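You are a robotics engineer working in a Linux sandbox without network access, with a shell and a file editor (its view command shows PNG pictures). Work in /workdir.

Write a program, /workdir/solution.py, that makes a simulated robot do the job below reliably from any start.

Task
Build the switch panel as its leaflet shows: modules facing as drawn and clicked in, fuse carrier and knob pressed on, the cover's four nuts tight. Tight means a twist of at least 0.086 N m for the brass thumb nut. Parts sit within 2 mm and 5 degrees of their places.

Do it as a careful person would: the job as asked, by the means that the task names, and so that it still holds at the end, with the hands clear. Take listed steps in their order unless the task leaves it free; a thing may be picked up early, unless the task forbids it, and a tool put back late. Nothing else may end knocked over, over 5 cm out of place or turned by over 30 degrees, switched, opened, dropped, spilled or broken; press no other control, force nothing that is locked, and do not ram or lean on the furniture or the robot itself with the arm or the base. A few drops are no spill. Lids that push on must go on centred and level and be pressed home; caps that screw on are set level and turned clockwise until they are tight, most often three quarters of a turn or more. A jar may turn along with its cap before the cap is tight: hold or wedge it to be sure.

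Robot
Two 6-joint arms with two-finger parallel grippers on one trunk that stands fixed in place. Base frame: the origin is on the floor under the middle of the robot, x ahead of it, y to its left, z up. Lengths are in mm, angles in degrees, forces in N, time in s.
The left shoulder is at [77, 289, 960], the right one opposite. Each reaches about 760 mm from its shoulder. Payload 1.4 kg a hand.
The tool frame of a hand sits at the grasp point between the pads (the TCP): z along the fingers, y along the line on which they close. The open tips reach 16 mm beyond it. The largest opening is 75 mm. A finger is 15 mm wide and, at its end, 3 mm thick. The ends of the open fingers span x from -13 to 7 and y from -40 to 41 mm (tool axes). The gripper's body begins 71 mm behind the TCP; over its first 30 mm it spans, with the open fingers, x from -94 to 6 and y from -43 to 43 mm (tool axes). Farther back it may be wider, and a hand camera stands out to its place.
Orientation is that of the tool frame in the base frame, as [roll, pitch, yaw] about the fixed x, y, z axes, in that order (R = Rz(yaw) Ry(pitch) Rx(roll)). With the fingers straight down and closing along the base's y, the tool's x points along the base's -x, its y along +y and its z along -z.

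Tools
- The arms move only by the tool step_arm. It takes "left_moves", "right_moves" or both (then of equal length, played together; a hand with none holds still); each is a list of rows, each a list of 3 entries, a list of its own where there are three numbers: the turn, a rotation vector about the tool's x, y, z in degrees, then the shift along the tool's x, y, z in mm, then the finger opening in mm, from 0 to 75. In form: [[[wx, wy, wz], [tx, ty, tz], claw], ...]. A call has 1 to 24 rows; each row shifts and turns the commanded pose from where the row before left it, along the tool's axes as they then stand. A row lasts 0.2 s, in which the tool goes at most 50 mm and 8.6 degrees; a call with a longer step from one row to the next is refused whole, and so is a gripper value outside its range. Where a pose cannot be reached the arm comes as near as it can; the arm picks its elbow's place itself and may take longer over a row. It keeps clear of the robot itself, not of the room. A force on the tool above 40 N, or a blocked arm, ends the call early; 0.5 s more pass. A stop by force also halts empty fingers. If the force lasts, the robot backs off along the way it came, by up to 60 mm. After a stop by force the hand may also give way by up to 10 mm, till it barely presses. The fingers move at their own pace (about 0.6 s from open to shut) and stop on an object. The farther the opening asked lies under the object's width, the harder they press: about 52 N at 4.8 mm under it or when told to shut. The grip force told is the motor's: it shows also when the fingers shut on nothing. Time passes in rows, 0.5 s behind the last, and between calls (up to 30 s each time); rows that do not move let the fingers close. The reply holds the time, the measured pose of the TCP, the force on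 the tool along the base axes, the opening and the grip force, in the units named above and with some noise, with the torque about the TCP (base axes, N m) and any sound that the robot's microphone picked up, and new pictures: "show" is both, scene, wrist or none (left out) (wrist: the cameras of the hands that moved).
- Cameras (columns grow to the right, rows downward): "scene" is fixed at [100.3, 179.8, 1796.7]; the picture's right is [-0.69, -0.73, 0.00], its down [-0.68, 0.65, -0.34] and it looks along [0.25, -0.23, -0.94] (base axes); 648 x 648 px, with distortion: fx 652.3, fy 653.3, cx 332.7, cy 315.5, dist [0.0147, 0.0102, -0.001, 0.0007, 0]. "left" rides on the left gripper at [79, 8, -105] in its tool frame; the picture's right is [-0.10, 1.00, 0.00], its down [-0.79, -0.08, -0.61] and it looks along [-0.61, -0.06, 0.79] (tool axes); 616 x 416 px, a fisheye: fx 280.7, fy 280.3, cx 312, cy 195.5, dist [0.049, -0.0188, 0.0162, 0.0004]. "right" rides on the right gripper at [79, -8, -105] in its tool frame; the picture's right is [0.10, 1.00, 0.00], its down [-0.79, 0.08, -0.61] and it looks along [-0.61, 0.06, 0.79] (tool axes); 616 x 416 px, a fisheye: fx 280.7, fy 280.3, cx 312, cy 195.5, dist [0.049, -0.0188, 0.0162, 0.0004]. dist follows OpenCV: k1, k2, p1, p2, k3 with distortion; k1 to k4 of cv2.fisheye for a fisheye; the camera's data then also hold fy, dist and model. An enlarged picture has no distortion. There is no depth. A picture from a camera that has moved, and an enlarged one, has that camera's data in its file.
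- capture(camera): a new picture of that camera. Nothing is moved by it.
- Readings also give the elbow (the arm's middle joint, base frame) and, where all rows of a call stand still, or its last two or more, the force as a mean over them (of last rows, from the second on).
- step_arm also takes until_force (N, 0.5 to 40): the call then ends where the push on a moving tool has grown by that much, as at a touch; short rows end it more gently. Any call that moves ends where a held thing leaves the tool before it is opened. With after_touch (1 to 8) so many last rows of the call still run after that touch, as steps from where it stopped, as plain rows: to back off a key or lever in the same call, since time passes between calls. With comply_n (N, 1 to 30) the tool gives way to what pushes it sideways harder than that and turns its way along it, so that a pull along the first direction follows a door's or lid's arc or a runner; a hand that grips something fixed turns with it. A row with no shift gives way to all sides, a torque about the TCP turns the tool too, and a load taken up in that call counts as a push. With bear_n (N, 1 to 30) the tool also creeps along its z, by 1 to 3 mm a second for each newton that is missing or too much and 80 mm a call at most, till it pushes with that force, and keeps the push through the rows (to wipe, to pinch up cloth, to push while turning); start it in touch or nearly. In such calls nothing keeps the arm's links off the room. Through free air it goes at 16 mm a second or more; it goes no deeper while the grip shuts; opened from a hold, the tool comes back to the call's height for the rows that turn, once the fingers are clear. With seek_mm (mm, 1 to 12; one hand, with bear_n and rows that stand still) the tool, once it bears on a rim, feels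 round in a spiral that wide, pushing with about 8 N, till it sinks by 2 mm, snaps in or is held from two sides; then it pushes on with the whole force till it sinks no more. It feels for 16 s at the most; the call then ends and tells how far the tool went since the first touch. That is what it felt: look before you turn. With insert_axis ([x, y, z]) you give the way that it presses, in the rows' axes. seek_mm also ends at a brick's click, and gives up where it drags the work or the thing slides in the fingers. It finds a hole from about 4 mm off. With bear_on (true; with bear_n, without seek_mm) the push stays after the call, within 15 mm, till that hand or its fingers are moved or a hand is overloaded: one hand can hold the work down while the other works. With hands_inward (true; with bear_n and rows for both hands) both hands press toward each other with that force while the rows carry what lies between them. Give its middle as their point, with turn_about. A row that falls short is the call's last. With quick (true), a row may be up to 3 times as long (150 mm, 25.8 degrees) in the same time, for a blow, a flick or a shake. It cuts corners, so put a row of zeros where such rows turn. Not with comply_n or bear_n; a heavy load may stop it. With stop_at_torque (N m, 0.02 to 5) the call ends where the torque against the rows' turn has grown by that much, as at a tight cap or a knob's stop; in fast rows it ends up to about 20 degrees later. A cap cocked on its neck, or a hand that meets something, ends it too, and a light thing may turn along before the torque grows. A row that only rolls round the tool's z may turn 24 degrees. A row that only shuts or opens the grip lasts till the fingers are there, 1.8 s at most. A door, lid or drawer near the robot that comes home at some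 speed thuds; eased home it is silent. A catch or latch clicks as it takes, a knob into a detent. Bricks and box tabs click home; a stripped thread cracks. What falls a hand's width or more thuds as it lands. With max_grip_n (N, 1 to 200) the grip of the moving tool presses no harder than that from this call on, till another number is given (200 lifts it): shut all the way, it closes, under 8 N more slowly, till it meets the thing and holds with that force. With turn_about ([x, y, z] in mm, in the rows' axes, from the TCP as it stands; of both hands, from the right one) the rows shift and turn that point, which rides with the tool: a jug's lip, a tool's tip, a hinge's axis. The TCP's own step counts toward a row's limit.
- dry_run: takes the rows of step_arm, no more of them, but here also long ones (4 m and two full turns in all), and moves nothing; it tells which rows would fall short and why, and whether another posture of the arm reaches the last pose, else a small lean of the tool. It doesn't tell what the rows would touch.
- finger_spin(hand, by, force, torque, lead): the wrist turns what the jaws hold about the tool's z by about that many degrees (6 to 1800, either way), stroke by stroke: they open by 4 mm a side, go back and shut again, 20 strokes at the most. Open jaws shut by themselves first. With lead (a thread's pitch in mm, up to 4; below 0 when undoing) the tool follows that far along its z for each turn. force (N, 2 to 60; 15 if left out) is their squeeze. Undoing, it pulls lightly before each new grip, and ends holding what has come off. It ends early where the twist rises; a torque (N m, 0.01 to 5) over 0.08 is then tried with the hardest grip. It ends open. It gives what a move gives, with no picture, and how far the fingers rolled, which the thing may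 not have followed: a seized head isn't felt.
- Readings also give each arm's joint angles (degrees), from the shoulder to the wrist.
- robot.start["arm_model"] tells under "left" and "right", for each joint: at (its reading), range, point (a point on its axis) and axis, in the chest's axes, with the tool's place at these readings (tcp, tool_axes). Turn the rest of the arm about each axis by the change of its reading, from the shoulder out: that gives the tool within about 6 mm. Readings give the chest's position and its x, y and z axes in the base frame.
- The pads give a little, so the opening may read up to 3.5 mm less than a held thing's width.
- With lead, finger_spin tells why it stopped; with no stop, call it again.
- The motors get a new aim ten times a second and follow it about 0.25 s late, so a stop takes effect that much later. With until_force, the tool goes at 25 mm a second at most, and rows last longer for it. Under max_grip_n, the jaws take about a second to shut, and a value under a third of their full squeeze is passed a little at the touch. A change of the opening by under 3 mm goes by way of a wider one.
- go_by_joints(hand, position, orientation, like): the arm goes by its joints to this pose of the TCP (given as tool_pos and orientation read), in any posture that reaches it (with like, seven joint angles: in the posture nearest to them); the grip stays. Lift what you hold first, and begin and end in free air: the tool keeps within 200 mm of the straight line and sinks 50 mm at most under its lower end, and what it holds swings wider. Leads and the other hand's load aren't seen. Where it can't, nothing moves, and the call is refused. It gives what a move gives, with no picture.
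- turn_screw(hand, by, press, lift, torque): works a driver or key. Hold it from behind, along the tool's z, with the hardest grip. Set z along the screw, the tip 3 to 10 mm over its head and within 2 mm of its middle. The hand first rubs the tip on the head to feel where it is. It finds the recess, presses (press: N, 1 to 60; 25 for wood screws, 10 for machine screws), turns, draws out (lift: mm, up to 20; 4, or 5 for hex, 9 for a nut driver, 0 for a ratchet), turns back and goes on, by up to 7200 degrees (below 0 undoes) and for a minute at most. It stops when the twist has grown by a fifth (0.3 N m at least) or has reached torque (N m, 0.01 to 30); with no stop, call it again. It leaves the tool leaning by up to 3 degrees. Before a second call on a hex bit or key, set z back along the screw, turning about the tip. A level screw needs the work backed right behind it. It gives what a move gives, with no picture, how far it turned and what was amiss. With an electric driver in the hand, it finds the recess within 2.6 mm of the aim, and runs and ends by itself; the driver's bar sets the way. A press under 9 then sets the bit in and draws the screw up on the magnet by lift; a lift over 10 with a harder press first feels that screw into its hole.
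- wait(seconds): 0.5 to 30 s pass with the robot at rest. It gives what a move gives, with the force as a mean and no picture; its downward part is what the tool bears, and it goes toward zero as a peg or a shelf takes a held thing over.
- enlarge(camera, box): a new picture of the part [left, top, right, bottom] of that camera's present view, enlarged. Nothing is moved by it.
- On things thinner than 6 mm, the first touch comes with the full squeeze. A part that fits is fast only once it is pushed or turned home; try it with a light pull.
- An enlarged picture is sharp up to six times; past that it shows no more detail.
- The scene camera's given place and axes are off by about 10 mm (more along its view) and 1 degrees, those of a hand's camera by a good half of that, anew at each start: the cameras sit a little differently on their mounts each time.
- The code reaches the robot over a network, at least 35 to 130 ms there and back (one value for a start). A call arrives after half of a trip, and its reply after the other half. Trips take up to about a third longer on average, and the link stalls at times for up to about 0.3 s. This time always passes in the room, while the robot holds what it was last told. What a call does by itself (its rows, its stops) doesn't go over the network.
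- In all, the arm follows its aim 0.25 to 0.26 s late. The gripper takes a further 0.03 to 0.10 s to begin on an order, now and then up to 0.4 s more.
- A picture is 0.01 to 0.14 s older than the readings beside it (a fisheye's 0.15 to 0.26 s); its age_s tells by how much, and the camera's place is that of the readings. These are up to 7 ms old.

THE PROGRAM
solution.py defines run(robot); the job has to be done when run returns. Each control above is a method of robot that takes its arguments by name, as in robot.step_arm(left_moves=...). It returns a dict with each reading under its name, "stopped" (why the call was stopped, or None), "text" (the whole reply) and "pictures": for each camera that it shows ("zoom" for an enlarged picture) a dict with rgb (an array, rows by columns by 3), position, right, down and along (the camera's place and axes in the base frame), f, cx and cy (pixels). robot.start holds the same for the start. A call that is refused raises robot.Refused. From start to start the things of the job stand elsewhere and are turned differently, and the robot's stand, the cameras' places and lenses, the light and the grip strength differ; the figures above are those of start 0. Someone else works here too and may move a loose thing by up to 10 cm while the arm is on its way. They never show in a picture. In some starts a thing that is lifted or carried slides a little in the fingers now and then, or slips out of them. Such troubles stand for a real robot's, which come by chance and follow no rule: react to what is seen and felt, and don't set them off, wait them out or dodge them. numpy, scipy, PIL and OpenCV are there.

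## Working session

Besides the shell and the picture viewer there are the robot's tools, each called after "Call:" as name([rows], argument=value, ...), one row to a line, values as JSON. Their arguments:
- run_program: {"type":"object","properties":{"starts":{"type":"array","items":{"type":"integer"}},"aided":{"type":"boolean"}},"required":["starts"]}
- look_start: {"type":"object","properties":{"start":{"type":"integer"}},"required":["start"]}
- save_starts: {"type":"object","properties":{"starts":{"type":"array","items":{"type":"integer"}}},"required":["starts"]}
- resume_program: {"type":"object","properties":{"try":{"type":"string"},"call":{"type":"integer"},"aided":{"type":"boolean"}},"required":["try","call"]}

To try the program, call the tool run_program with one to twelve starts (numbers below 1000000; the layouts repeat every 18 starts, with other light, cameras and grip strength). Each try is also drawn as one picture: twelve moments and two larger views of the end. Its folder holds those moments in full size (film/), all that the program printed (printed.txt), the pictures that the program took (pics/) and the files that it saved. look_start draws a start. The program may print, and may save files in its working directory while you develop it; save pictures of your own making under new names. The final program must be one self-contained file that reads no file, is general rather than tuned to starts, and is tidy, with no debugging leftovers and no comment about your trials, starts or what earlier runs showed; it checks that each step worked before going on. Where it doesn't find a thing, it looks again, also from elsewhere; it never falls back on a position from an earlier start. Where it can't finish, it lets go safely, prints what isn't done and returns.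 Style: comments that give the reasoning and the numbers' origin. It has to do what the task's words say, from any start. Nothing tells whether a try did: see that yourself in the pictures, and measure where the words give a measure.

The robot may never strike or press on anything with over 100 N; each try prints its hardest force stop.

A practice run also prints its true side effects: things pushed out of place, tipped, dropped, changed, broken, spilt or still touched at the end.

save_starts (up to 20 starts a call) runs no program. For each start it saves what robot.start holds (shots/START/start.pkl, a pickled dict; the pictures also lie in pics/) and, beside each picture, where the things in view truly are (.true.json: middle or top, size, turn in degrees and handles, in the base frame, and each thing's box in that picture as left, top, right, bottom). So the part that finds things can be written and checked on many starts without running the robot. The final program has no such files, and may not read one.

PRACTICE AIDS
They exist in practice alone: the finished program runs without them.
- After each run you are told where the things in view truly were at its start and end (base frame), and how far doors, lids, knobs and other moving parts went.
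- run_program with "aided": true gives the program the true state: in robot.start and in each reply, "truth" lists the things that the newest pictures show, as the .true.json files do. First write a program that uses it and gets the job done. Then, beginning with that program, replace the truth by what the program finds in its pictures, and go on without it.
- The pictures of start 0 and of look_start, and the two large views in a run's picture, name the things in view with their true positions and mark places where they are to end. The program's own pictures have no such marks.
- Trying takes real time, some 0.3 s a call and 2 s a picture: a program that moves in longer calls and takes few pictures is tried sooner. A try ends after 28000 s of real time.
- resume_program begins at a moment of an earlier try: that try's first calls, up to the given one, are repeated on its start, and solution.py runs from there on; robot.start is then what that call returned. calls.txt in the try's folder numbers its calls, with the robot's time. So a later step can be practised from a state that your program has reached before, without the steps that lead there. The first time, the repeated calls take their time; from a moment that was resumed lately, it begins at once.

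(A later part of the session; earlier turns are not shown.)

```bash
cd /workdir/dev; cat src/e_scene.py src/f_find.py
```

```text
# ----------------------------------------------------------------------------------------------
# What is where: one Kalman filter for the arms' reading errors and the poses of all things
# ----------------------------------------------------------------------------------------------

def carry(T):
    """Turns a small twist in some axes into the same motion in the axes that lie at T in them."""
    R, (x, y, z) = T[:3, :3].T, np.radians(T[:3, 3])
    return np.block([[R, R @ [[0, z, -y], [-z, 0, x], [y, -x, 0]]], [np.zeros((3, 3)), R]])


class Hand(Arm):
    """An arm with a model of how its true pose differs from its readings."""

    # For each joint: a fixed offset, a part that changes with the posture, the play, and the sag
    # under the hand's weight. Then the shoulder's place and the camera's seat on the hand.
    OFFSET, WANDER, SLACK, SAG, STAND, SEAT = (slice(a, b) for a, b in itertools.pairwise((0, 6, 12, 18, 24, 27, 33)))
    SPREAD = np.r_[1.5, 1.5, 1.5, 3.5, 2.5, 2.5, 0.2, 0.2, 0.2, 0.45, 0.35, 0.4, 0.4 * PLAY, 0, 0.7, 0.7, 1.5, 1.5, 0,
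                   10, 10, 8, 4, 4, 7, 0.6, 0.6, 0.6]

    def __init__(self, robot, side, first):
        super().__init__(robot, side)
        self.states = np.arange(first, first + len(self.SPREAD))
        self.errors = np.zeros(len(self.SPREAD))
        self.errors[self.SLACK] = PLAY
        self.lens = Picture(robot.start["pictures"][side])
        self.mount = inv(forward(self.sign, self.q)) @ self.lens.told
        self.seen_at = self.q.copy()
        # The gripper's body, which fills this patch of every picture, is a neutral grey.
        self.grey = np.median(self.lens.rgb[330:400, 230:400].reshape(-1, 3), axis=0) + 4.0

    def bump(self, change):
        self.errors = self.errors + change

    def factors(self, q, sense):
        """What the four kinds of joint error are multiplied by at these readings."""
        weight = forward(self.sign, q + np.r_[np.zeros((1, 6)), 0.01 * np.eye(6)])[:, 2] @ [-44, 0, -120, 1]
        lever = (weight[0] - weight[1:]) / np.radians(0.01) / 300
        # The hand's weight takes up the play of a joint that it turns; else the link trails the motor.
        return np.array([np.ones(6), np.full(6, self.nearness(q)), np.clip(lever / 0.04 - sense, -1, 1), lever])

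    def nearness(self, q):
        return np.exp(-np.linalg.norm(q - self.seen_at) / 40)

    def joint_error(self, q, sense):
        return (self.factors(q, sense) * self.errors[:24].reshape(4, 6)).sum(0)

    @property
    def T(self):
        """The tool's true pose."""
        return shift(*self.errors[self.STAND]) @ forward(self.sign, self.q + self.joint_error(self.q, self.sense))

    @property
    def eye(self):
        """The camera's true pose in the tool's axes."""
        return self.mount @ untwist(self.errors[self.SEAT])

    def rough_reading(self, T):
        """The joint readings for true tool poses (any array of them), to within a degree."""
        return backward(self.sign, shift(*-self.errors[self.STAND]) @ T) - self.errors[self.OFFSET]

    def rough_links(self, q):
        return [shift(*self.errors[self.STAND]) @ T for T in links(self.sign, q + self.errors[self.OFFSET])]

    def reading(self, T, sense=0):
        q = self.rough_reading(T)
        if spare(q) < -1:
            raise Trouble(f"a pose is out of the {self.side} arm's reach")
        return q + self.errors[self.OFFSET] - self.joint_error(q, sense)

    def lower(self, T, within, lever=0.0, rise=16.0):
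        """Come down onto the pose T from above, each joint slowly and from a known side.

        Friction and play then act alike each time, so what one approach misses by, the next makes
        good. Joints that a descent hardly turns are given a run-up. It is near enough when no point
        up to lever from the tool is off by more than within.
        """
        run = self.reading(T) - self.reading(shift(z=rise) @ T)
        J = jacobian(self.sign, self.reading(T))
        way = np.where(run < 0, -1.0, 1.0)
        way[[0, 4, 5]] = 1, -np.sign(J[:3, 0] @ J[:3, 4]), 1  # so that the run-ups partly cancel
        run = way * np.maximum(np.abs(run), 2 * PLAY + 0.9)
        run[1] -= max(0.0, rise + J[2] @ run) / J[2, 1]
        goal = self.reading(T, way)
        for _ in range(3):
            self.follow([goal - left * run for left in (1, 1, 0.7, 0.42, 0.22, 0.09, 0.02, 0, 0)])
            if globals().get("VERBOSE"): log("  lower", (self.q - goal) * way, "lead", self.lead() * way, "run", run)  #DEV
            self.learn()
            if np.linalg.norm(J @ (self.q - goal) * [1, 1, 0.4, 0, 0, np.radians(lever)]) < within:
                break

    def slide(self, way, step=4.0):
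        """Move straight by this vector (base axes) from where the last move was to end."""
        T = shift(*self.errors[self.STAND]) @ forward(self.sign, self.goal + self.errors[self.OFFSET])
        shares = np.linspace(0, 1, 2 + int(np.linalg.norm(way) / step))[1:]
        self.follow([self.rough_reading(shift(*share * np.array(way)) @ T) for share in shares])

    @property
    def short(self):
        """How far (base axes) the tool stands from where the last move was to end."""
        return forward(self.sign, self.q)[:3, 3] - forward(self.sign, self.goal)[:3, 3]


class Thing:
    """Something with a pose T on its parent: a hand, another thing, or (None) the room."""

    def __init__(self, kind, states):
        self.kind, self.looks, self.states = kind, kind, states
        self.model = base_model() if kind == "base" else cover_model() if kind == "cover" else part_model(kind)
        self.local, self.parent, self.known = np.eye(4), None, False
        self.origin = self.seat = None  # where it was picked up; the seat on the base that it is in
        self.turned = 0.0  # how far a nut has been screwed on

    def bump(self, change):
        self.local = self.local @ untwist(change)

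    @property
    def T(self):
        return self.local if self.parent is None else self.parent.T @ self.local


class Scene:
    # What a picture cannot tell however sharp it is: the models are only so exact.
    FLOOR = np.diag([0.1, 0.1, 0.25, 0.25, 0.25, 0.1]) ** 2

    def __init__(self, robot):
        size = len(Hand.SPREAD)
        self.hands = [Hand(robot, "right", 0), Hand(robot, "left", size)]
        kinds = ["base", "cover"] + [kind for kind, _, _ in LEAFLET] + ["knob", "carrier"] + ["nut"] * len(STUDS)
        self.things = [Thing(kind, 2 * size + 6 * k + np.arange(6)) for k, kind in enumerate(kinds)]
        self.base, self.cover = self.things[:2]
        self.P = np.diag(np.r_[Hand.SPREAD, Hand.SPREAD, np.zeros(6 * len(kinds))] ** 2)

    @property
    def known(self):
        return [thing for thing in self.things if thing.known]

    def held(self, hand):
        return next((thing for thing in self.known if thing.parent is hand), None)

    def put(self, thing, T, parent, spread):
        """Start afresh with a thing at pose T in the room."""
        thing.parent, thing.local, thing.known = parent, T if parent is None else inv(parent.T) @ T, True
        self.P[thing.states], self.P[:, thing.states] = 0, 0
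        self.loosen(thing, spread)

    def lose(self, thing):
        """A thing has to be sought again; where it was last stays noted."""
        thing.local, thing.parent, thing.known, thing.seat, thing.turned = thing.T, None, False, None, 0.0

    def fix(self, thing, seat):
        """A thing that sits in its seat is a part of the base from now on."""
        self.base.model.add(thing.model, seat)
        self.things.remove(thing)
        self.fixed = getattr(self, "fixed", []) + [(thing.kind, seat)]  #DEV

    def loosen(self, thing, spread):
        """The thing may have moved by this much (sideways, up, tilt, turn)."""
        R = np.kron(np.eye(2), thing.T[:3, :3])
        self.P[np.ix_(thing.states, thing.states)] += R.T @ np.diag(np.array(spread)[[0, 0, 1, 2, 2, 3]] ** 2.0) @ R

    def arrive(self, hand):
        """Before a picture: the part of the error that changes with the posture is partly forgotten."""
        moved = np.abs(hand.q - hand.seen_at).max() > 0.15
        kept, states = hand.nearness(hand.q) * (0.9 if moved else 0.99), hand.states[Hand.WANDER]
        hand.errors[Hand.WANDER] *= kept
        self.P[states] *= kept
        self.P[:, states] *= kept
        self.P[states, states] += (1 - kept ** 2) * Hand.SPREAD[Hand.WANDER] ** 2
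        hand.seen_at = hand.q.copy()

    def expect(self, hand, thing):
        """The thing's pose in the hand's camera (None: the hand's own), and its change with each state."""
        H, local = np.zeros((6, len(self.P))), np.eye(4)
        while isinstance(thing, Thing):
            H[:, thing.states] = carry(local)
            local, thing = thing.local @ local, thing.parent or "room"
        if thing == "room":
            tool, factors = hand.T, hand.factors(hand.q, hand.sense)
            J = np.kron(np.eye(2), tool[:3, :3].T) @ jacobian(hand.sign, hand.q + hand.joint_error(hand.q, hand.sense))
            H[:, hand.states[Hand.STAND]] = -carry(local)[:, :3]
            local = inv(tool) @ local
            H[:, hand.states[:24]] = -np.tile(carry(local) @ J, 4) * factors.ravel()
        T = inv(hand.eye) @ local
        H[:, hand.states[Hand.SEAT]] = -carry(T)
        return T, H

    def doubt(self, H):
        return H @ self.P @ H.T + self.FLOOR

    def absorb(self, hand, thing, fit, limit=30.0):
        """Take in a fit, unless it is too far (chi squared over limit) from what was expected."""
        total = np.zeros(len(self.P))
        for round_ in range(3):
            T, H = self.expect(hand, thing)
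            S = self.doubt(H)
            gain = np.linalg.inv(fit.info @ S + np.eye(6))
            pull = gain @ (fit.info @ (twist(inv(T) @ fit.T) + H @ total) + fit.gradient)
            fit.chi = getattr(fit, "chi", pull @ S @ pull)  #DEV
            if round_ == 0 and pull @ S @ pull > limit:
                return False
            change = self.P @ H.T @ pull - total
            total += change
            for owner in self.hands + self.things:
                owner.bump(change[owner.states])
        PH = self.P @ H.T
        self.P = self.P - PH @ gain @ fit.info @ PH.T
        self.P = (self.P + self.P.T) / 2
        return True


class View:
    """A picture from a hand's camera, with what is known of the scene."""

    def __init__(self, scene, hand, data):
        self.scene, self.hand, self.picture = scene, hand, Picture(data)
        self.fingers, self.body = hand_models(hand.width)
        scene.arrive(hand)

    @property
    def camera(self):
        return self.hand.T @ self.hand.eye

    def screens(self, but=None, near=None):
        """The solids that may hide a thing or a place, in the camera's axes, a little larger than life."""
        solids = [moved_solid(inv(self.hand.eye), planes, 1.2) for planes in self.body.solids]
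        seen_from = inv(self.camera)
        near, size = (near, 35) if but is None else (but.T[:3, 3], but.model.radius)
        for thing in self.scene.known:
            if thing is not but and np.linalg.norm(thing.T[:3, 3] - near) < thing.model.radius + size + 60:
                # What a thing rests on, or what rests on it, hides it only with its true size.
                margin = -0.5 if but is not None and (but.parent is thing or thing.parent is but) else 0.8
                solids += [moved_solid(seen_from @ thing.T, planes, margin) for planes in thing.model.solids]
        return solids

    def in_sight(self, points):
        """Which of these points lie in the picture, not behind the hand, and not at too flat a slant."""
        X = apply(inv(self.camera), points)
        free = self.picture.inside(self.picture.project(X), 8) & (unit(self.camera[:3, 3] - points)[:, 2] > 0.3)
        for planes in self.body.solids:
            free &= ~hidden(X, np.zeros(3), moved_solid(inv(self.hand.eye), planes, 2.0))
        return free

    def shows(self, thing):
        """The share of a thing that is in sight."""
        return self.in_sight(apply(thing.T, thing.model.edges["point"][::5])).mean()

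    def clear_at(self, point):
        """Whether a part at this point would show whole, and steeply enough to read its marks."""
        return self.in_sight(at(circle(74, *point[:2], 10), point[2] + 5)).all() and unit(self.camera[:3, 3] - point)[2] > 0.6

    def fit(self, thing, guess=None):
        """Fit a thing (None: the fingers), searching as far as its place is in doubt, or round a guess."""
        model, screens = (self.fingers, ()) if thing is None else (thing.model, self.screens(thing))
        prior, H = self.scene.expect(self.hand, thing)
        S = self.scene.doubt(H)
        T, spread = (prior, 2.5 * np.sqrt(np.diag(S))) if guess is None else (inv(self.camera) @ guess, np.repeat([20, 6], 3))
        reach, swing = spread[:3].max(), np.radians(spread[3:].max()) * min(model.radius, 100)
        starts = [T]
        if reach + swing > 6:
            # The fingers are slid across the view at several depths, other things over the table.
            if thing is None:
                axes, poses = np.eye(3)[:2], [shift(*unit(T[:3, 3]) * depth) @ T for depth in np.linspace(-reach, reach, 7)]
            else:
                axes = self.camera[:2, :3]
                count = 1 + 2 * int(min(swing / max(1.5, reach / 7), 8))
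                poses = [T @ pose(from_rotvec(thing.T[2, :3] * angle))
                         for angle in (np.arange(count) - count // 2) * 2 * spread[3:].max() / count]
            starts = [found for _, found in scan(model, poses, self.picture, axes, max(reach, 6), screens, 3)] or starts
        far = np.clip((reach + swing) / (1 if starts[0] is T else 4), 2, 8)
        fits = [fit_edges(model, start, self.picture, 4 * S, screens, np.geomspace(far, 0.6, 3 + int(far / 3)), prior) for start in starts]
        return max(fits, key=lambda fit: fit.share)

    def track(self, thing, least=0.55):
        """Refine a thing's pose, and with it the arm's; tells whether it was found."""
        fit = self.fit(thing)
        before = self.scene.expect(self.hand, thing)[0]  #DEV
        found = fit.share > least and fit.count >= 20 and self.scene.absorb(self.hand, thing, fit)
        track_log(self, thing, fit, before, found)  #DEV
        return found
# ----------------------------------------------------------------------------------------------
# Finding things whose place is not known
# ----------------------------------------------------------------------------------------------

def ramp(value, low, high):
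    return np.clip((value - low) / (high - low), 0, 1)


def colours(rgb, grey):
    """How much each pixel looks like each kind of surface (0 to 1).

    Against the gripper's grey, log(red / blue) is about -0.37 on the table, under -0.9 on the fuse
    carrier, 0 on white, grey and black, and over 0.5 on brown, red, yellow and brass.
    """
    red, green, blue = np.moveaxis(np.log((rgb + 4.0) / grey), -1, 0)
    warm, reddish = red - blue, red - green
    table = ramp(warm, -0.12, -0.24) * ramp(warm, -0.85, -0.65) * ramp(blue - green, 0.0, 0.06)
    yellow = ramp(green - blue, 0.2, 0.4) * ramp(reddish - 0.6 * warm, 0.0, -0.1) * ramp(warm, 0.2, 0.4)
    return {"table": table, "solid": 1 - table, "neutral": ramp(np.abs(warm), 0.25, 0.13), "blue": ramp(warm, -0.65, -0.85),
            "yellow": yellow, "brown": ramp(reddish, 0.12, 0.25) * (1 - yellow), "warm": ramp(warm, 0.2, 0.4)}


class Plan:
    """A view redrawn as from straight above, true for things at height z."""

    LOW, HIGH = np.array([130.0, -650]), np.array([870.0, 650])  # all that the arms can reach

    def __init__(self, view, z, step, without=()):
        self.step = step
        x, y = np.meshgrid(*(np.arange(a, b, step) for a, b in zip(self.LOW, self.HIGH)), indexing="ij")
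        X = apply(inv(view.camera), np.stack([x, y, np.full_like(x, z)], -1))
        uv = view.picture.project(X)
        covered = cv2.dilate(silhouette(view, [(view.body, view.hand.T)] + [(thing.model, thing.T) for thing in without]), np.ones((7, 7)))
        covered = cv2.remap(covered, uv.astype(np.float32), None, cv2.INTER_NEAREST)
        self.known = ((X[..., 2] > 50) & view.picture.inside(uv) & (covered == 0)).astype(np.float32)
        self.maps = {name: (value * self.known).astype(np.float32)
                     for name, value in colours(view.picture.sample(uv), view.hand.grey).items()}

    def place(self, index):
        return self.LOW + self.step * np.asarray(index)

    def mean(self, name, kernel, doubt=0.15):
        """A map's mean under a kernel, over the pixels in view; a share doubt counts as unlike."""
        kernel = kernel / kernel.sum()
        seen, total = (cv2.filter2D(m, -1, kernel, borderType=cv2.BORDER_CONSTANT) for m in (self.known, self.maps[name]))
        return np.maximum(total, 0) / (doubt + (1 - doubt) * np.maximum(seen, 0))


def silhouette(view, placed):
    """A mask of where these (model, pose) pairs show in the picture."""
    mask = np.zeros(view.picture.rgb.shape[:2], np.uint8)
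    for model, T in placed:
        for corners in model.corners:
            X = apply(inv(view.camera) @ T, corners)
            if len(X) <= 8:  # the fisheye bends long edges
                X = (X[:, None, None] + np.linspace(0, 0.5, 4)[:, None] * (X - X[:, None])[:, :, None]).reshape(-1, 3)
            uv = view.picture.project(X[X[:, 2] > 5])
            if len(uv) > 2:
                cv2.fillConvexPoly(mask, cv2.convexHull(np.clip(uv, -4000, 4000).astype(np.int32)), 1)
    return mask


# The large things as seen from above: the height of their top and its colours, outermost first.
DRAWINGS = {
    "base": (DECK, [("neutral", rectangle(270, 165))] + [("warm", rectangle(178, 38, 0, y)) for y in (-ROW, ROW)]),
    "filled base": (DECK, [("neutral", rectangle(270, 165))] + [("solid", rectangle(178, 38, 0, y)) for y in (-ROW, ROW)]),
    "cover": (COVER_REST + COVER_THICKNESS, [("solid", rectangle(277, 173)), ("brown", rectangle(277, 173))]
              + [("table", rectangle(181, 47, 0, y)) for y in (-ROW, ROW)]),
    "panel": (DECK + COVER_THICKNESS, [("brown", rectangle(277, 173))] + [("neutral", rectangle(181, 47, 0, y)) for y in (-ROW, ROW)]),
}


def locate_large(view, kind):
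    """The likeliest pose of the base or the cover by its colours (to half a turn), and its score."""
    height, drawing = DRAWINGS[kind]
    plan, best = Plan(view, TABLE + height, 5.0), (0.0, None)
    names = list(dict.fromkeys(name for name, _ in drawing))
    for yaw in range(0, 180, 4):
        canvas = np.zeros((71, 71), np.uint8)
        for name, outline in drawing:
            corners = (outline @ turn("z", yaw)[:2, :2].T / plan.step + 35)[:, ::-1]
            cv2.fillConvexPoly(canvas, np.round(corners * 16).astype(np.int32), names.index(name) + 1, shift=4)
        score = np.prod([plan.mean(name, (canvas == k + 1).astype(np.float32), 0.3)
                         for k, name in enumerate(names) if (canvas == k + 1).any()], axis=0)
        if score.max() > best[0]:
            index = np.unravel_index(score.argmax(), score.shape)
            best = score.max(), flat(*plan.place(index), TABLE + (COVER_REST if kind == "cover" else 0), yaw)
    return best


def find_large(view, thing):
    """Find the base or the cover by its colours, then by its edges; tells whether that worked."""
    score, rough = locate_large(view, thing.looks)
    if score < 0.2:
        return False
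    if thing.known:  # it is the arm that is in doubt
        fit = view.fit(thing, rough @ flat(0, 0, 0, 180 * round((yaw_of(thing.T) - yaw_of(rough)) / 180)))
        return fit.share > 0.7 and view.scene.absorb(view.hand, thing, fit)
    fits = []
    for flip in range(0, SYMMETRY[thing.kind], 180):  # the slots tell which way round the base lies
        view.scene.put(thing, rough @ flat(0, 0, 0, flip), None, (30, 0.2, 0.1, 6))
        fits.append((view.fit(thing, thing.T), thing.local))
    fits.sort(key=lambda entry: -entry[0].share)
    fit, thing.local = fits[0]
    log("large", thing.kind, round(score, 2), [(round(f.share, 2), f.count) for f, _ in fits])  #DEV
    thing.known = (fit.share > max([0.7] + [other.share + 0.04 for other, _ in fits[1:]]) and fit.count > 120
                   and view.scene.absorb(view.hand, thing, fit))
    return thing.known


def blobs(view, room):
    """The middles of the patches on the table that are of a part's size and no known thing."""
    plan = Plan(view, TABLE + 15, 2.0, view.scene.known)
    solid = cv2.morphologyEx((plan.maps["solid"] > 0.5).astype(np.uint8), cv2.MORPH_CLOSE, np.ones((3, 3)))
    depth = cv2.GaussianBlur(cv2.distanceTransform(solid, cv2.DIST_L2, 5), (0, 0), 1.0) * plan.step
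    ring = np.zeros((41, 41), np.float32)
    cv2.circle(ring, (20, 20), 18, 1, 4)
    peaks = (depth == cv2.dilate(depth, np.ones((13, 13)))) & (depth > 5) & (depth < 34) & (plan.mean("table", ring, 0.05) > 0.25)
    found = []
    for index in sorted(np.argwhere(peaks), key=lambda index: -depth[tuple(index)]):
        point = np.r_[plan.place(index), TABLE + 15]
        if room.holds(point) and all(np.linalg.norm(point - other) > 22 for other in found):
            found.append(point)
    return found


def identify(view, point, kinds):
    """Which of these kinds of part stands near a point: (score, kind, fit), the best first."""
    camera, screens, picture = view.camera, view.screens(near=point), view.picture
    table, light = colours(picture.smooth, view.hand.grey)["table"], picture.smooth.mean(2)
    clear = 1 - silhouette(view, [(view.body, view.hand.T)] + [(thing.model, thing.T) for thing in view.scene.known])
    rim = int(2.5 * picture.f[0] / np.linalg.norm(point - camera[:3, 3])) | 1
    # The table's own colour at this place; dark or blue parts are told from it by brightness and hue.
    usual = np.median(picture.smooth[table >= min(0.9, table.max())], axis=0) + 4
    ratio = (picture.smooth + 4) / usual
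    bare = table * ramp(ratio.mean(2), 0.5, 0.75) * ramp(ratio[..., 2] / ratio[..., 0], 1.3, 1.15)
    results = []
    for kind in kinds:
        model, ray = part_model(kind), point - camera[:3, 3]
        x, y, _ = point + ray * (TABLE + model.height / 2 - point[2]) / ray[2]
        # The outline is sought first; the marks then tell which of its equal turns is right.
        period = 90 if WIDTH.get(kind) == WIDE else min(180, SYMMETRY[kind])
        poses = [inv(camera) @ flat(x, y, TABLE, yaw) for yaw in range(0, max(period, 1), 10)]
        for _, T in scan(model, poses, picture, camera[:2, :3], 15, screens, 1):
            for yaw in range(0, SYMMETRY[kind], period) if period else (0,):
                fit = fit_edges(model, T @ flat(0, 0, 0, yaw), picture, (6, 6, 6, 2, 2, 8), screens, (3, 1.5, 0.8, 0.6))
                inner = silhouette(view, [(model, camera @ fit.T)])
                outer = (cv2.dilate(inner, np.ones((3 * rim, 3 * rim))) - cv2.dilate(inner, np.ones((rim, rim)))) * clear
                filled = ((1 - bare) * inner * clear).sum() / (inner.sum() + 1)
                alone = ramp((table * outer).sum() / (outer.sum() + 1), 0.2, 0.6)
                white = ((light > 1.5 * usual.mean()) * inner).sum() / (inner.sum() + 1)
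                tone = ramp(white, 0.35, 0.15) if kind == "usb" else ramp(white, 0.05, 0.2) if kind in WIDTH and kind not in GREY else 1
                results.append((fit.share * np.sqrt(fit.details) * filled * alone * tone, kind, fit))
                fit.why = np.array([fit.share, fit.details, filled, alone, white])  #DEV
    return sorted(results, key=lambda entry: -entry[0])
```

```bash
cd /workdir/dev; cat src/g_take.py src/h_look.py
```

```text
# ----------------------------------------------------------------------------------------------
# Planning: how to take a thing so that it can be put where it belongs
# ----------------------------------------------------------------------------------------------

# For each kind: the height down to which the fingers reach, and its size there in x and y.
GRIPS = {**{kind: (BODY + 3.5, width, LENGTH) for kind, width in WIDTH.items()},
         "carrier": (13.0, 16.0, 32.0), "knob": (5.0, 23.8, 23.8), "nut": (4.0, 19.0, 19.0), "cover": (0.8, 0.0, COVER_BAR)}
LEANS = np.arange(-30, 56, 5)  # beyond these the gripper's body or the camera would come down to the table
LOOSE = 7.0  # the fingers open this much to let go


def tip_pose(R, x, y, z):
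    """The tool's pose with the fingertips' lowest corner at height z and their middle over (x, y)."""
    lowest = min((R @ [edge, 0, FINGER_TIP])[2] for edge in (FINGER_SLICES[0][1], FINGER_FRONT))
    return pose(R, np.r_[([x, y, 0] - R @ [0.3, 0, 13.0])[:2], z - lowest])


def standoff(T):
    """Where the tool waits before it comes down to the pose T."""
    return shift(z=25) @ T @ shift(z=-45)


@functools.cache
def grasps(kind, inset=0):
    """Tool poses in a thing's axes (heading by lean); for each heading the thing's size between the
    pads and across them. With an inset the fingers stay that far short of the thing's middle."""
    low, *sizes = GRIPS[kind]
    # The camera has to see the ends of the cover's windows; a nut needs room to roll along the pads.
    inset += {"cover": 25, "nut": 2}.get(kind, 0)
    headings = np.arange(0, 360, 180 if kind == "cover" else 90 if SYMMETRY[kind] else 15)
    poses = [[flat(0, 0, 0, heading) @ tip_pose(turn("y", -lean) @ DOWN, -inset, 0, low) for lean in LEANS]
             for heading in headings]
    return (np.array(poses), *np.array([sizes[::-1] if heading % 180 == 0 else sizes for heading in headings]).T)


def opening_for(width, skew=0, aside=0):
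    """Wide enough to pass a thing by 8 mm on either side."""
    return np.minimum(75, (width + 22 * np.sin(np.radians(abs(skew)))) / np.cos(np.radians(skew)) + 16 + 2 * abs(aside))


@dataclasses.dataclass
class Move:
    """A hand takes a thing and brings it to the target pose.

    The tool's pose in the thing's axes is reach while the fingers are open, and grasp once they have
    shut and so pushed the thing straight.
    """
    cost: float
    hand: Hand
    thing: Thing
    reach: np.ndarray
    opening: float
    grasp: np.ndarray
    width: float
    target: np.ndarray


class Mover(Planner):
    def grasp_costs(self, hand, thing, T, openings, depth=0.0, inset=0, aside=0):
        """The cost of each grasp on a thing at pose T, which is let go that depth short of it."""
        poses, boxes = T @ grasps(thing.kind, inset)[0] @ shift(y=aside), self.obstacles(hand, thing)
        cost = np.full(poses.shape[:2], np.inf)
        for opening in set(openings) - {0}:
            low = shift(z=depth) @ poses[openings == opening]
            cost[openings == opening] = self.costs(hand, [low, shift(z=30) @ low, standoff(low)], opening, boxes)
        return cost

    def pick_costs(self, hand, thing):
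        """The cost of each grasp where the thing lies, and the variant (skew, inset, aside) that it takes.

        Next to a wall or at the end of the reach, the fingers may come askew, short of the middle, or
        with the thing nearer to one of them.
        """
        _, widths, lengths = grasps(thing.kind)
        costs, variants = [], []
        for aside, skew, inset in itertools.product((0, -7, 7), (0, -15, 15, -30, 30), (0, 8)):
            if (costs and thing.kind not in (*WIDTH, "carrier")) or (aside and np.min(costs) < 5):
                break
            on_face = (inset + widths / 2 * np.tan(np.radians(abs(skew))) + 4.5 <= lengths / 2) | (not costs)
            openings = opening_for(widths, skew, aside) * on_face
            costs.append(self.grasp_costs(hand, thing, thing.T @ flat(0, 0, 0, skew), openings, 0, inset, aside)
                         + abs(skew) / 12 + inset / 8 + abs(aside) / 4 + (LEANS / 50) ** 2)
            variants.append((skew, inset, aside))
        return np.min(costs, 0), np.array(variants)[np.argmin(costs, 0)]

    def seat_costs(self, hand, thing, T, depth):
        """The cost of each grasp at the seat; the flatter the camera looks, the worse it judges."""
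        cost = self.grasp_costs(hand, thing, T, grasps(thing.kind)[1] + LOOSE, depth)
        if thing.kind == "nut":
            cost += self.strokes(hand, thing, T)[0]
        return cost + np.where(LEANS > 40, np.inf, (LEANS / (15 if thing.kind == "cover" else 24)) ** 2)

    def strokes(self, hand, nut, T):
        """For each grasp on a nut at pose T: the cost and the angle of the best clockwise stroke from it."""
        poses, widths, _ = grasps(nut.kind)
        single, step = self.costs(hand, [T @ poses], opening_for(widths[0]), self.obstacles(hand, nut)), 360 // len(poses)
        angles = np.arange(0, 151, step)
        worst = np.maximum.accumulate([np.roll(single, angle // step, 0) for angle in angles])
        cost = worst[2:] + 300 / angles[2:, None, None]
        return cost.min(0), angles[2:][cost.argmin(0)]

    def at_seat(self, thing):
        """The best hand and grasp for a thing that is in its seat, and for a nut the stroke's angle."""
        T, hands = self.scene.base.T @ thing.seat, self.scene.hands
        costs = np.array([self.seat_costs(hand, thing, T, 0 if thing.kind == "nut" else 16) for hand in hands])
        if not np.isfinite(costs.min()):
            raise Trouble(f"no hand can reach the {thing.kind} on the base")
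        side, *index = np.unravel_index(costs.argmin(), costs.shape)
        stroke = self.strokes(hands[side], thing, T)[1][tuple(index)] if thing.kind == "nut" else None
        return hands[side], grasps(thing.kind)[0][tuple(index)], stroke

    def best_move(self, hand, thing, picks, put, T, turns=None):
        """The cheapest grasp for picking up and for putting down at T, or at T after one of the turns."""
        (pick, variants), step = picks, 360 // len(put)
        options = [(turned, pick + np.roll(put, -turned // step, 0)) for turned in turns or range(0, 360, SYMMETRY[thing.kind] or step)]
        turned, cost = min(options, key=lambda option: option[1].min())
        index = np.unravel_index(cost.argmin(), cost.shape)
        skew, inset, aside = variants[index]
        poses, widths, _ = grasps(thing.kind, inset)
        grasp, width = poses[index], widths[index[0]]
        return Move(cost.min(), hand, thing, flat(0, 0, 0, skew) @ grasp @ shift(y=aside), opening_for(width, skew, aside),
                    grasp, width, T @ flat(0, 0, 0, turned))

    def free_spots(self, thing, count=12):
        """Places on the table, spread apart, with room for a part and the fingers."""
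        grid = np.stack(np.meshgrid(np.arange(200, 620, 15), np.arange(-470, 420, 15), [TABLE]), -1).reshape(-1, 3)
        room = np.where(self.room.on_table(*(grid[:, :2] - self.room.corner).T, 40), 70.0, 0)
        for other in self.scene.known:
            for T, half in boxes_of(other) * (other is not thing):
                room = np.minimum(room, np.linalg.norm(np.maximum(np.abs(apply(inv(T), grid)) - half, 0)[:, :2], axis=1))
        reach = [np.linalg.norm(grid[:, :2] - [60, -300 * hand.sign], axis=1) for hand in self.scene.hands]
        liking, spots = room - 0.1 * np.max(reach, 0) - 0.5 * np.maximum(np.min(reach, 0) - 470, 0), []
        liking[room < 45] = -np.inf
        while len(spots) < count and np.isfinite(liking.max()):
            spots.append(grid[liking.argmax()])
            liking[np.linalg.norm(grid - spots[-1], axis=1) < 55] = -np.inf
        return spots

    def plan(self, things, T, depth):
        """The next move that brings one of these like things to the pose T, and whether it ends there.

        If no grasp suits both ends, the thing is first set down on the table, turned or nearer to the
        other hand, so that one does.
        """
        hands, kind = self.scene.hands, things[0].kind
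        seats = {hand: self.seat_costs(hand, things[0], T, depth) for hand in hands}
        picks = {(hand, thing): self.pick_costs(hand, thing) for hand in hands for thing in things}
        best = min((self.best_move(hand, thing, pick, seats[hand], T) for (hand, thing), pick in picks.items()),
                   key=lambda move: move.cost)
        cost, direct, relay = best.cost, best, 2.5  # a move more costs about as much as a lean of 35 degrees
        if kind == "cover" or cost < relay + 1:
            return best, True
        thing = min(things, key=lambda thing: min(picks[hand, thing][0].min() for hand in hands))
        widths = grasps(kind)[1]
        for spot, yaw in itertools.product(self.free_spots(thing), (0, 30, 60) if SYMMETRY[kind] else (0,)):
            there = flat(*spot, yaw)
            costs = {hand: self.grasp_costs(hand, thing, there, opening_for(widths)) + (LEANS / 50) ** 2 for hand in hands}
            for turned in range(0, 360, 360 // len(widths)):
                onward = min(self.best_move(hand, thing, (np.roll(costs[hand], -turned * len(widths) // 360, 0), 0 * picks[hand, thing][1]),
                                            seats[hand], T).cost for hand in hands)
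                for hand in hands:
                    move = self.best_move(hand, thing, picks[hand, thing], costs[hand], there, [turned])
                    # With no way on from there, a place with more room may still be a step forward.
                    total = move.cost + relay + min(onward, 30 + np.linalg.norm(spot - T[:3, 3]) / 50)
                    if total < cost:
                        cost, best = total, move
        if not np.isfinite(cost):
            raise Trouble(f"no hand can take the {kind}")
        return best, best is direct
# ----------------------------------------------------------------------------------------------
# Moving about and looking
# ----------------------------------------------------------------------------------------------

class Lookout:
    """Moves the hands through free air and keeps the scene up to date from their pictures."""

    def __init__(self, robot):
        self.robot, self.scene, self.room = robot, Scene(robot), Room()
        self.planner = Mover(self.scene, self.room)
        self.base, self.cover = self.scene.base, self.scene.cover
        self.right, self.left = self.scene.hands
        self.parked, self.busy = set(), None  # hands that are out of the way; the thing that is worked on

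    def travel(self, hand, T, pace=1.0):
        """Bring a hand to pose T; the other one makes room."""
        for other in self.scene.hands:
            if other is not hand:
                self.park(other)
        self.go(hand, hand.reading(T), pace)

    def go(self, hand, q, pace=1.0):
        self.parked.discard(hand)
        if not hand.in_step:
            hand.fall_in_step()
        hand.follow(self.planner.route(hand, q, hand.claw), pace)
        hand.fall_in_step()

    def park(self, hand):
        if hand not in self.parked:
            self.go(hand, backward(hand.sign, parking(hand)))
            self.parked.add(hand)

    def look(self, hand, points=None, margin=15.0):
        """A picture at rest: the whole view, or an enlarged one of these points and a margin (mm)."""
        hand.note(self.robot.wait(seconds=0.5))
        if points is None:
            return View(self.scene, hand, self.robot.capture(camera=hand.side)["pictures"][hand.side])
        X = apply(inv(hand.T @ hand.eye), np.reshape(points, (-1, 3)))
        uv, size = hand.lens.project(X), np.array(hand.lens.rgb.shape[1::-1])
        # Beyond six times, enlarging brings out nothing more.
        side = np.clip(np.ptp(uv, axis=0).max() + 2 * margin * hand.lens.f[0] / np.linalg.norm(X, axis=1).min(), size[0] / 6, 400)
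        corner = np.clip((uv.min(0) + uv.max(0) - side) / 2, 0, size - side)
        reply = self.robot.enlarge(camera=hand.side, box=np.r_[corner, corner + side].round().astype(int).tolist())
        return View(self.scene, hand, reply["pictures"]["zoom"])

    def look_at(self, hand, point, **how):
        """A whole view with the point in it, or None if the hand has no such view."""
        T = self.planner.viewpoint(hand, np.r_[point[:2], TABLE + 20], **how)
        if T is None:
            return None
        self.travel(hand, T)
        return self.look(hand)

    def nearer(self, point):
        """The hands, the one whose shoulder is nearer to the point first."""
        return sorted(self.scene.hands, key=lambda hand: hand.sign * point[1])

    def check_fingers(self, hand):
        """See where the fingers lie in the picture: that tells how the camera sits on the hand."""
        tips = [(x, y * (hand.width / 2 + 10), z) for x, z in ((5, FINGER_TIP), (-30, -12), (5, -20)) for y in (-1, 1)]
        return self.look(hand, apply(hand.T, tips), 12).track(None, 0.7)

    def bearings(self, view):
        """Put the arm's model right from all that shows in a whole view; notes which parts are gone."""
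        if self.base.known and view.shows(self.base) > 0.25 and not view.track(self.base, 0.6):
            self.scene.loosen(self.base, (20, 0, 0, 5))  # it stands loose on the table
            if not view.track(self.base, 0.7):
                find_large(view, self.base)
        table = colours(view.picture.smooth, view.hand.grey)["table"]
        things = [thing for thing in self.scene.known if thing is not self.base and thing.parent is None]
        for thing in sorted(things, key=lambda thing: np.linalg.norm((thing.T - view.camera)[:3, 3]))[:7]:
            if view.shows(thing) > 0.7 and not view.track(thing, 0.7):
                mask = silhouette(view, [(thing.model, thing.T)])
                if (table * mask).sum() > 0.7 * mask.sum():
                    log("gone", thing.kind, thing.T[:2, 3])  #DEV
                    self.scene.lose(thing)

    def calibrate(self):
        """Find the base, and learn each arm's errors by looking at it from several sides."""
        for hand in (self.left, self.right):
            self.park(hand)
            hand.set_claw(75)
        for hand in self.scene.hands:
            if not any(self.check_fingers(hand) for _ in range(2)):
                log("fingers not found")  #DEV
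        for hand in self.scene.hands:
            seen, guess = 0, np.array([400.0, 30.0])  # the base stands between the arms
            for turned in (0, 70, -40, 30, 0, -70):
                view = self.look_at(hand, self.base.T[:2, 3] if self.base.known else guess, turned=turned * hand.sign)
                if view is not None:
                    seen += find_large(view, self.base)
                    self.room.learn(view)
                    guess = self.room.corner + [165, -450]  # in front of the leaflet
                    log("calib", hand.side, turned, seen, self.room.corner, twist(self.base.T))  #DEV
                if seen == 3:
                    break
        if not self.base.known:
            raise Trouble("the base was not found")

    def take_stock(self, view, near, within):
        """Identify the strange patches that a whole view shows clearly; gives those that it doesn't."""
        unclear = []
        for point in sorted(blobs(view, self.room), key=lambda point: np.linalg.norm(point[:2] - near[:2])):
            missing = [thing for thing in self.scene.things if not thing.known and thing.kind not in DRAWINGS]
            if not missing or any(np.linalg.norm((thing.T[:3, 3] - point)[:2]) < 22 for thing in self.scene.known):
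                continue
            if np.linalg.norm(point[:2] - near[:2]) > within or not view.clear_at(point):
                unclear.append(point)
                continue
            close = self.look(view.hand, point, 50)
            results = identify(close, point, dict.fromkeys(thing.kind for thing in missing))
            log("ident", point[:2], [(k, round(float(s), 2)) for s, k, _ in results[:2]], results[0][2].why if results else "")  #DEV
            if not results or results[0][0] < max([0.5] + [score + 0.1 for score, _, _ in results[1:2]]):
                unclear.append(point)
                continue
            _, kind, fit = results[0]
            thing, T = next(thing for thing in missing if thing.kind == kind), close.camera @ fit.T
            self.scene.put(thing, flat(*T[:2, 3], TABLE, yaw_of(T)), None, (12, 0.1, 0.1, 10))
            thing.known = self.scene.absorb(view.hand, thing, fit)
        return unclear

    def search(self, wanted, first=()):
        """Look at the given places and then all over the table till the wanted things are known."""
        sweep = [self.room.corner + offset for offset in
                 ((200, -130), (170, -290), (60, -470), (110, -650), (110, -830), (320, -830), (320, -700), (330, -130))]
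        for turned, self.room.right_end in ((0, -530), (50, -600), (-50, -650)):
            places, visited = [np.array(place[:2]) for place in list(first) + sweep], []
            while places and not all(thing.known for thing in wanted):
                place = places.pop(0)
                hand = self.nearer(place)[0]
                view = self.look_at(hand, place, turned=turned)
                if view is None:
                    continue
                visited.append(place)
                self.bearings(view)
                if not self.cover.known:
                    find_large(view, self.cover)
                self.room.learn(view)
                for point in self.take_stock(view, place, 190):
                    if self.room.holds(point, 15) and all(np.linalg.norm(point[:2] - other) > 45 for other in places + visited):
                        places.append(point[:2])
        missing = [thing.kind for thing in wanted if not thing.known]
        if missing:
            raise Trouble("not found: " + ", ".join(missing))
```

```bash
cd /workdir/dev; cat src/g_plan.py
```

```text
# ----------------------------------------------------------------------------------------------
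# Planning: where a hand may go
# ----------------------------------------------------------------------------------------------

def box(low, high, T=np.eye(4)):
    """A box as the pose of its middle and its half sizes."""
    low, high = np.array(low, float), np.array(high, float)
    return T @ shift(*(low + high) / 2), (high - low) / 2


def boxes_of(thing, T=None):
    return [box(corners.min(0), corners.max(0), thing.T if T is None else T) for corners in thing.model.corners]


def corners_of(thing, T=None):
    return apply(thing.T if T is None else T, np.concatenate(thing.model.corners))


class Room:
    """The furniture, measured from the table's front left corner, which is read off the pictures."""

    DEPTH = 445.0  # a wall stands behind the table and another at its left end
    PLINTH = (290.0, -680.0, -225.0)  # front, right and left end of the block that the leaflet leans on

    def __init__(self):
        self.table = self.seen = 0.0
        self.corner = np.array([200.0, 420.0])  # until it is seen: as near as can be
        self.right_end = -530.0  # the parts are sought up to here; other people's things stand beyond

    def learn(self, view):
        plan = Plan(view, TABLE, 5.0, view.scene.known)
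        self.table, self.seen = np.maximum(self.table, plan.maps["table"]), np.maximum(self.seen, plan.known)
        x, y = np.meshgrid(np.arange(-40, self.DEPTH + 40, plan.step), np.arange(-1000, 40, plan.step), indexing="ij")
        drawing = np.where(self.on_table(x, y), 1, -1).astype(np.float32)
        score = cv2.filter2D(2 * self.table - self.seen, -1, drawing, anchor=(200, 8), borderType=cv2.BORDER_CONSTANT)
        self.corner = plan.place(np.unravel_index(score.argmax(), score.shape))

    def on_table(self, x, y, margin=0.0):
        front, right, left = self.PLINTH
        return ((x >= margin) & (x < self.DEPTH - margin) & (y < -margin)
                & ~((x >= front - margin) & (y >= right - margin) & (y < left + margin)))

    def holds(self, point, margin=0.0):
        return self.on_table(*(point[:2] - self.corner), margin) and point[1] > self.right_end

    def boxes(self):
        far, corner, (front, right, left) = 2000, shift(*self.corner, TABLE), self.PLINTH
        board = corner @ pose(turn("y", 17), (front + 3, 0, 40))
        return [box((-far, -far, -far), (far, far, 0), corner),
                box((self.DEPTH - 3, -far, 0), (far, far, far), corner),
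                box((self.DEPTH - 52, -far, 215), (far, far, far), corner),  # the window's frame
                box((-far, 5, 0), (far, far, far), corner),
                box((front, right + 2, 0), (far, left, 40), corner),
                box((0, right + 6, 0), (12, left, 330), board),  # the leaflet
                box((0, right + 60, 0), (far, left, 330), board)]  # and what props it


@functools.cache
def hand_balls(opening):
    """Balls (x, y, z, radius) in the tool's axes that outline the hand; the larger include a margin."""
    heights, backs, thicknesses = np.array(FINGER_SLICES)[::-1].T
    balls = [(x, side * (opening / 2 + y * np.interp(z, heights, thicknesses)), z, 0.5 + (FINGER_TIP - z) / 25)
             for z in (FINGER_TIP, 10, 3, -5, -15, -28, -43, -58)
             for x in np.linspace(np.interp(z, heights, backs), FINGER_FRONT, 3) for y in (0, 1) for side in (-1, 1)]
    balls += [(x, y, z, 5) for x in np.linspace(-94, 6, 5) for y in (-43, -15, 15, 43) for z in (-71, -101)]  # the body
    return np.array(balls + [(85, -8, -113, 18), (85, 8, -113, 18), (45, 0, -118, 14), (-44, 0, -125, 50)])  # camera, its stalk, motor


class Planner:
    def __init__(self, scene, room):
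        self.scene, self.room = scene, room
        self.mishaps = []  # tool poses at which an arm was held back

    def obstacles(self, hand, but=None, parked=True):
        things = [thing for thing in self.scene.known if thing is not but and thing.parent is not hand]
        boxes = self.room.boxes() + [one for thing in things for one in boxes_of(thing)]
        # Other people's things stand beyond the last of the parts on the right.
        boxes.append(box((0, -2000, 0), (2000, min([-500] + [thing.T[1, 3] for thing in things]) - 60, TABLE + 110)))
        # The robot keeps some 20 mm from the plate that its arms stand on, and from their feet.
        boxes += [box((-200, -520, 790), (182, 520, 888))] + [box((-50, y - 70, 800), (140, y + 70, 1030)) for y in (-300, 300)]
        for other in self.scene.hands:
            if other is not hand:
                balls = self.balls(other, backward(other.sign, parking(other)) if parked else other.q, 75)
                boxes.append(box((balls[:, :3] - balls[:, 3:]).min(0), (balls[:, :3] + balls[:, 3:]).max(0)))
        return boxes

    def balls(self, hand, q, opening, load=None):
        """The balls of hand and wrist, and the corners of a load (tool axes), at these readings."""
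        _, pitch, _, tool = hand.rough_links(q)
        on_tool = hand_balls(round(opening))
        if load is not None:
            on_tool = np.r_[on_tool, np.c_[load, np.ones(len(load))]]
        sets = []
        # The motor of the wrist's swing stands out ahead of the hand.
        for T, balls in ((tool, on_tool), (pitch, np.array([(0, 0, 0, 52), (-15, 0, -WRIST, 48), (48, 0, -WRIST, 40)]))):
            middles = balls[:, :3] @ np.swapaxes(T[..., :3, :3], -1, -2) + T[..., None, :3, 3]
            sets.append(np.concatenate([middles, np.broadcast_to(balls[:, 3:], middles.shape[:-1] + (1,))], -1))
        return np.concatenate(sets, -2)

    def gaps(self, hand, q, opening, boxes, load=None):
        """The least distance between the hand and the boxes (up to 40 mm) for each row of readings."""
        balls = self.balls(hand, q, opening, load)
        rows, gaps = balls.reshape(-1, 4), np.full(balls[..., 0].size, 40.0)
        bottoms = rows[:, 2] - rows[:, 3]
        for T, half in boxes:
            near = np.flatnonzero(bottoms < T[2, 3] + np.abs(T[2, :3]) @ half + 40)
            x, y, z = np.abs(T[:3, :3].T @ (rows[near, :3] - T[:3, 3]).T) - half[:, None]
            gaps[near] = np.minimum(gaps[near], np.maximum(np.maximum(x, y), z) - rows[near, 3])
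        return gaps.reshape(balls.shape[:-1]).min(-1)

    def costs(self, hand, stages, opening, boxes):
        """How awkward each row of tool poses is, over all its stages; infinite where it can't be done."""
        q = hand.rough_reading(np.array(stages))
        # Near full stretch a millimetre takes degrees of the elbow, so that keeps a larger reserve.
        left = np.minimum(spare(q) - 4, np.nan_to_num(q[..., 2] - 28, nan=-1)).min(0)
        cost = np.full(left.shape, np.inf)
        if (left > 0).any():
            gap = self.gaps(hand, q[:, left > 0], opening, boxes).min(0)
            # As a last resort the margins in the balls and boxes are used up.
            tight = 1.5 * ramp(gap, 8, 0) ** 2 + np.where(gap > 0, 0, np.where(gap > -4, 8 - 2 * gap, np.inf))
            cost[left > 0] = tight + 2 * ramp(left[left > 0], 22, 0) ** 2
        for T in self.mishaps:
            apart = np.asarray(stages[0]) - T
            cost += 6 * np.exp(-(apart[..., :3, :3] ** 2).sum((-1, -2)) / 0.1 - (apart[..., :3, 3] ** 2).sum(-1) / 100 ** 2)
        return cost

    def route(self, hand, goal, opening):
        """Joint readings that lead to goal clear of everything, drawn up and back as far as need be."""
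        held = self.scene.held(hand)
        load = None if held is None else np.r_[corners_of(held, held.local), apply(held.local, thinned(held.model.edges["point"], 90))]
        boxes, ends = self.obstacles(hand, parked=False), np.array([hand.q, goal])
        at_ends = self.gaps(hand, ends, opening, boxes, load)

        def slack(stops):
            path = np.r_[ends[:1], stops, ends[1:]]
            if spare(stops).min() < 0:
                return -np.inf
            q = np.concatenate([np.linspace(a, b, 2 + int(np.abs(a - b).max() / 3)) for a, b in zip(path, path[1:])])
            # Fast moves stray by some 15 mm; less is asked only near an end that has less itself.
            asked = np.minimum(18, (at_ends - 2 + np.abs(q[:, None] - ends).max(2)).min(1))
            return -np.linalg.norm(np.minimum(self.gaps(hand, q, opening, boxes, load) - asked, 0), 4)

        tools, home = hand.rough_links(ends)[-1], backward(hand.sign, parking(hand))
        inward, best = unit([60, -300 * hand.sign, 0] - tools[:, :3, 3] * [1, 1, 0]), (-np.inf, np.array([home]))
        for rise, back in ((0, 0), (25, 0), (25, 30), (60, 15), (60, 70), (110, 40), (110, 120)):
            first, last = (hand.rough_reading(shift(*back * way + UP * rise) @ T) for way, T in zip(inward, tools))
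            for share in (0, 1 / 3, 1):
                stops = np.array([first, (1 - share) * (first + last) / 2 + share * home, last])
                best = max(best, (slack(stops), stops), key=lambda entry: entry[0])
                if best[0] == 0:
                    return np.r_[stops, ends[1:]]
        # A large load in a tight place: the best of those ways is bent at random till it is free.
        chance = np.random.default_rng(0)
        for _ in range(500):
            stops = best[1] + chance.normal(0, 5, best[1].shape) * (chance.random(best[1].shape) < 0.3)
            best = max(best, (slack(stops), stops), key=lambda entry: entry[0])
            if best[0] > -2:
                break
        if best[0] < -15:
            raise Trouble(f"the {hand.side} arm finds no free way")
        return np.r_[best[1], ends[1:]]

    def viewpoint(self, hand, point, distance=270.0, turned=0.0):
        """A tool pose from which the camera looks down at a point, which shows above the fingers."""
        azimuth = np.degrees(np.arctan2(point[1] + 300 * hand.sign, point[0] - 60))
        poses, liking = [], []
        for slant, swing, farther in itertools.product(range(5, 65, 10), range(-90, 91, 15), (0, 50, 110)):
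            R = turn("z", azimuth + swing) @ turn("y", 15 - slant) @ DOWN
            eye = point - (distance + farther) * turn("z", azimuth + swing) @ turn("y", -slant) @ -UP
            poses.append(pose(R, eye - R @ hand.mount[:3, 3]))
            liking.append(((slant - 15) / 25) ** 2 + ((swing - turned) / 45) ** 2 + farther / 60)
        grown = [(T, half + 20) for T, half in self.obstacles(hand)]
        cost = self.costs(hand, [poses], 75, grown) + liking
        return poses[cost.argmin()] if np.isfinite(cost.min()) else None


def parking(hand):
    return pose(DOWN, (250, -300 * hand.sign, 965))
```

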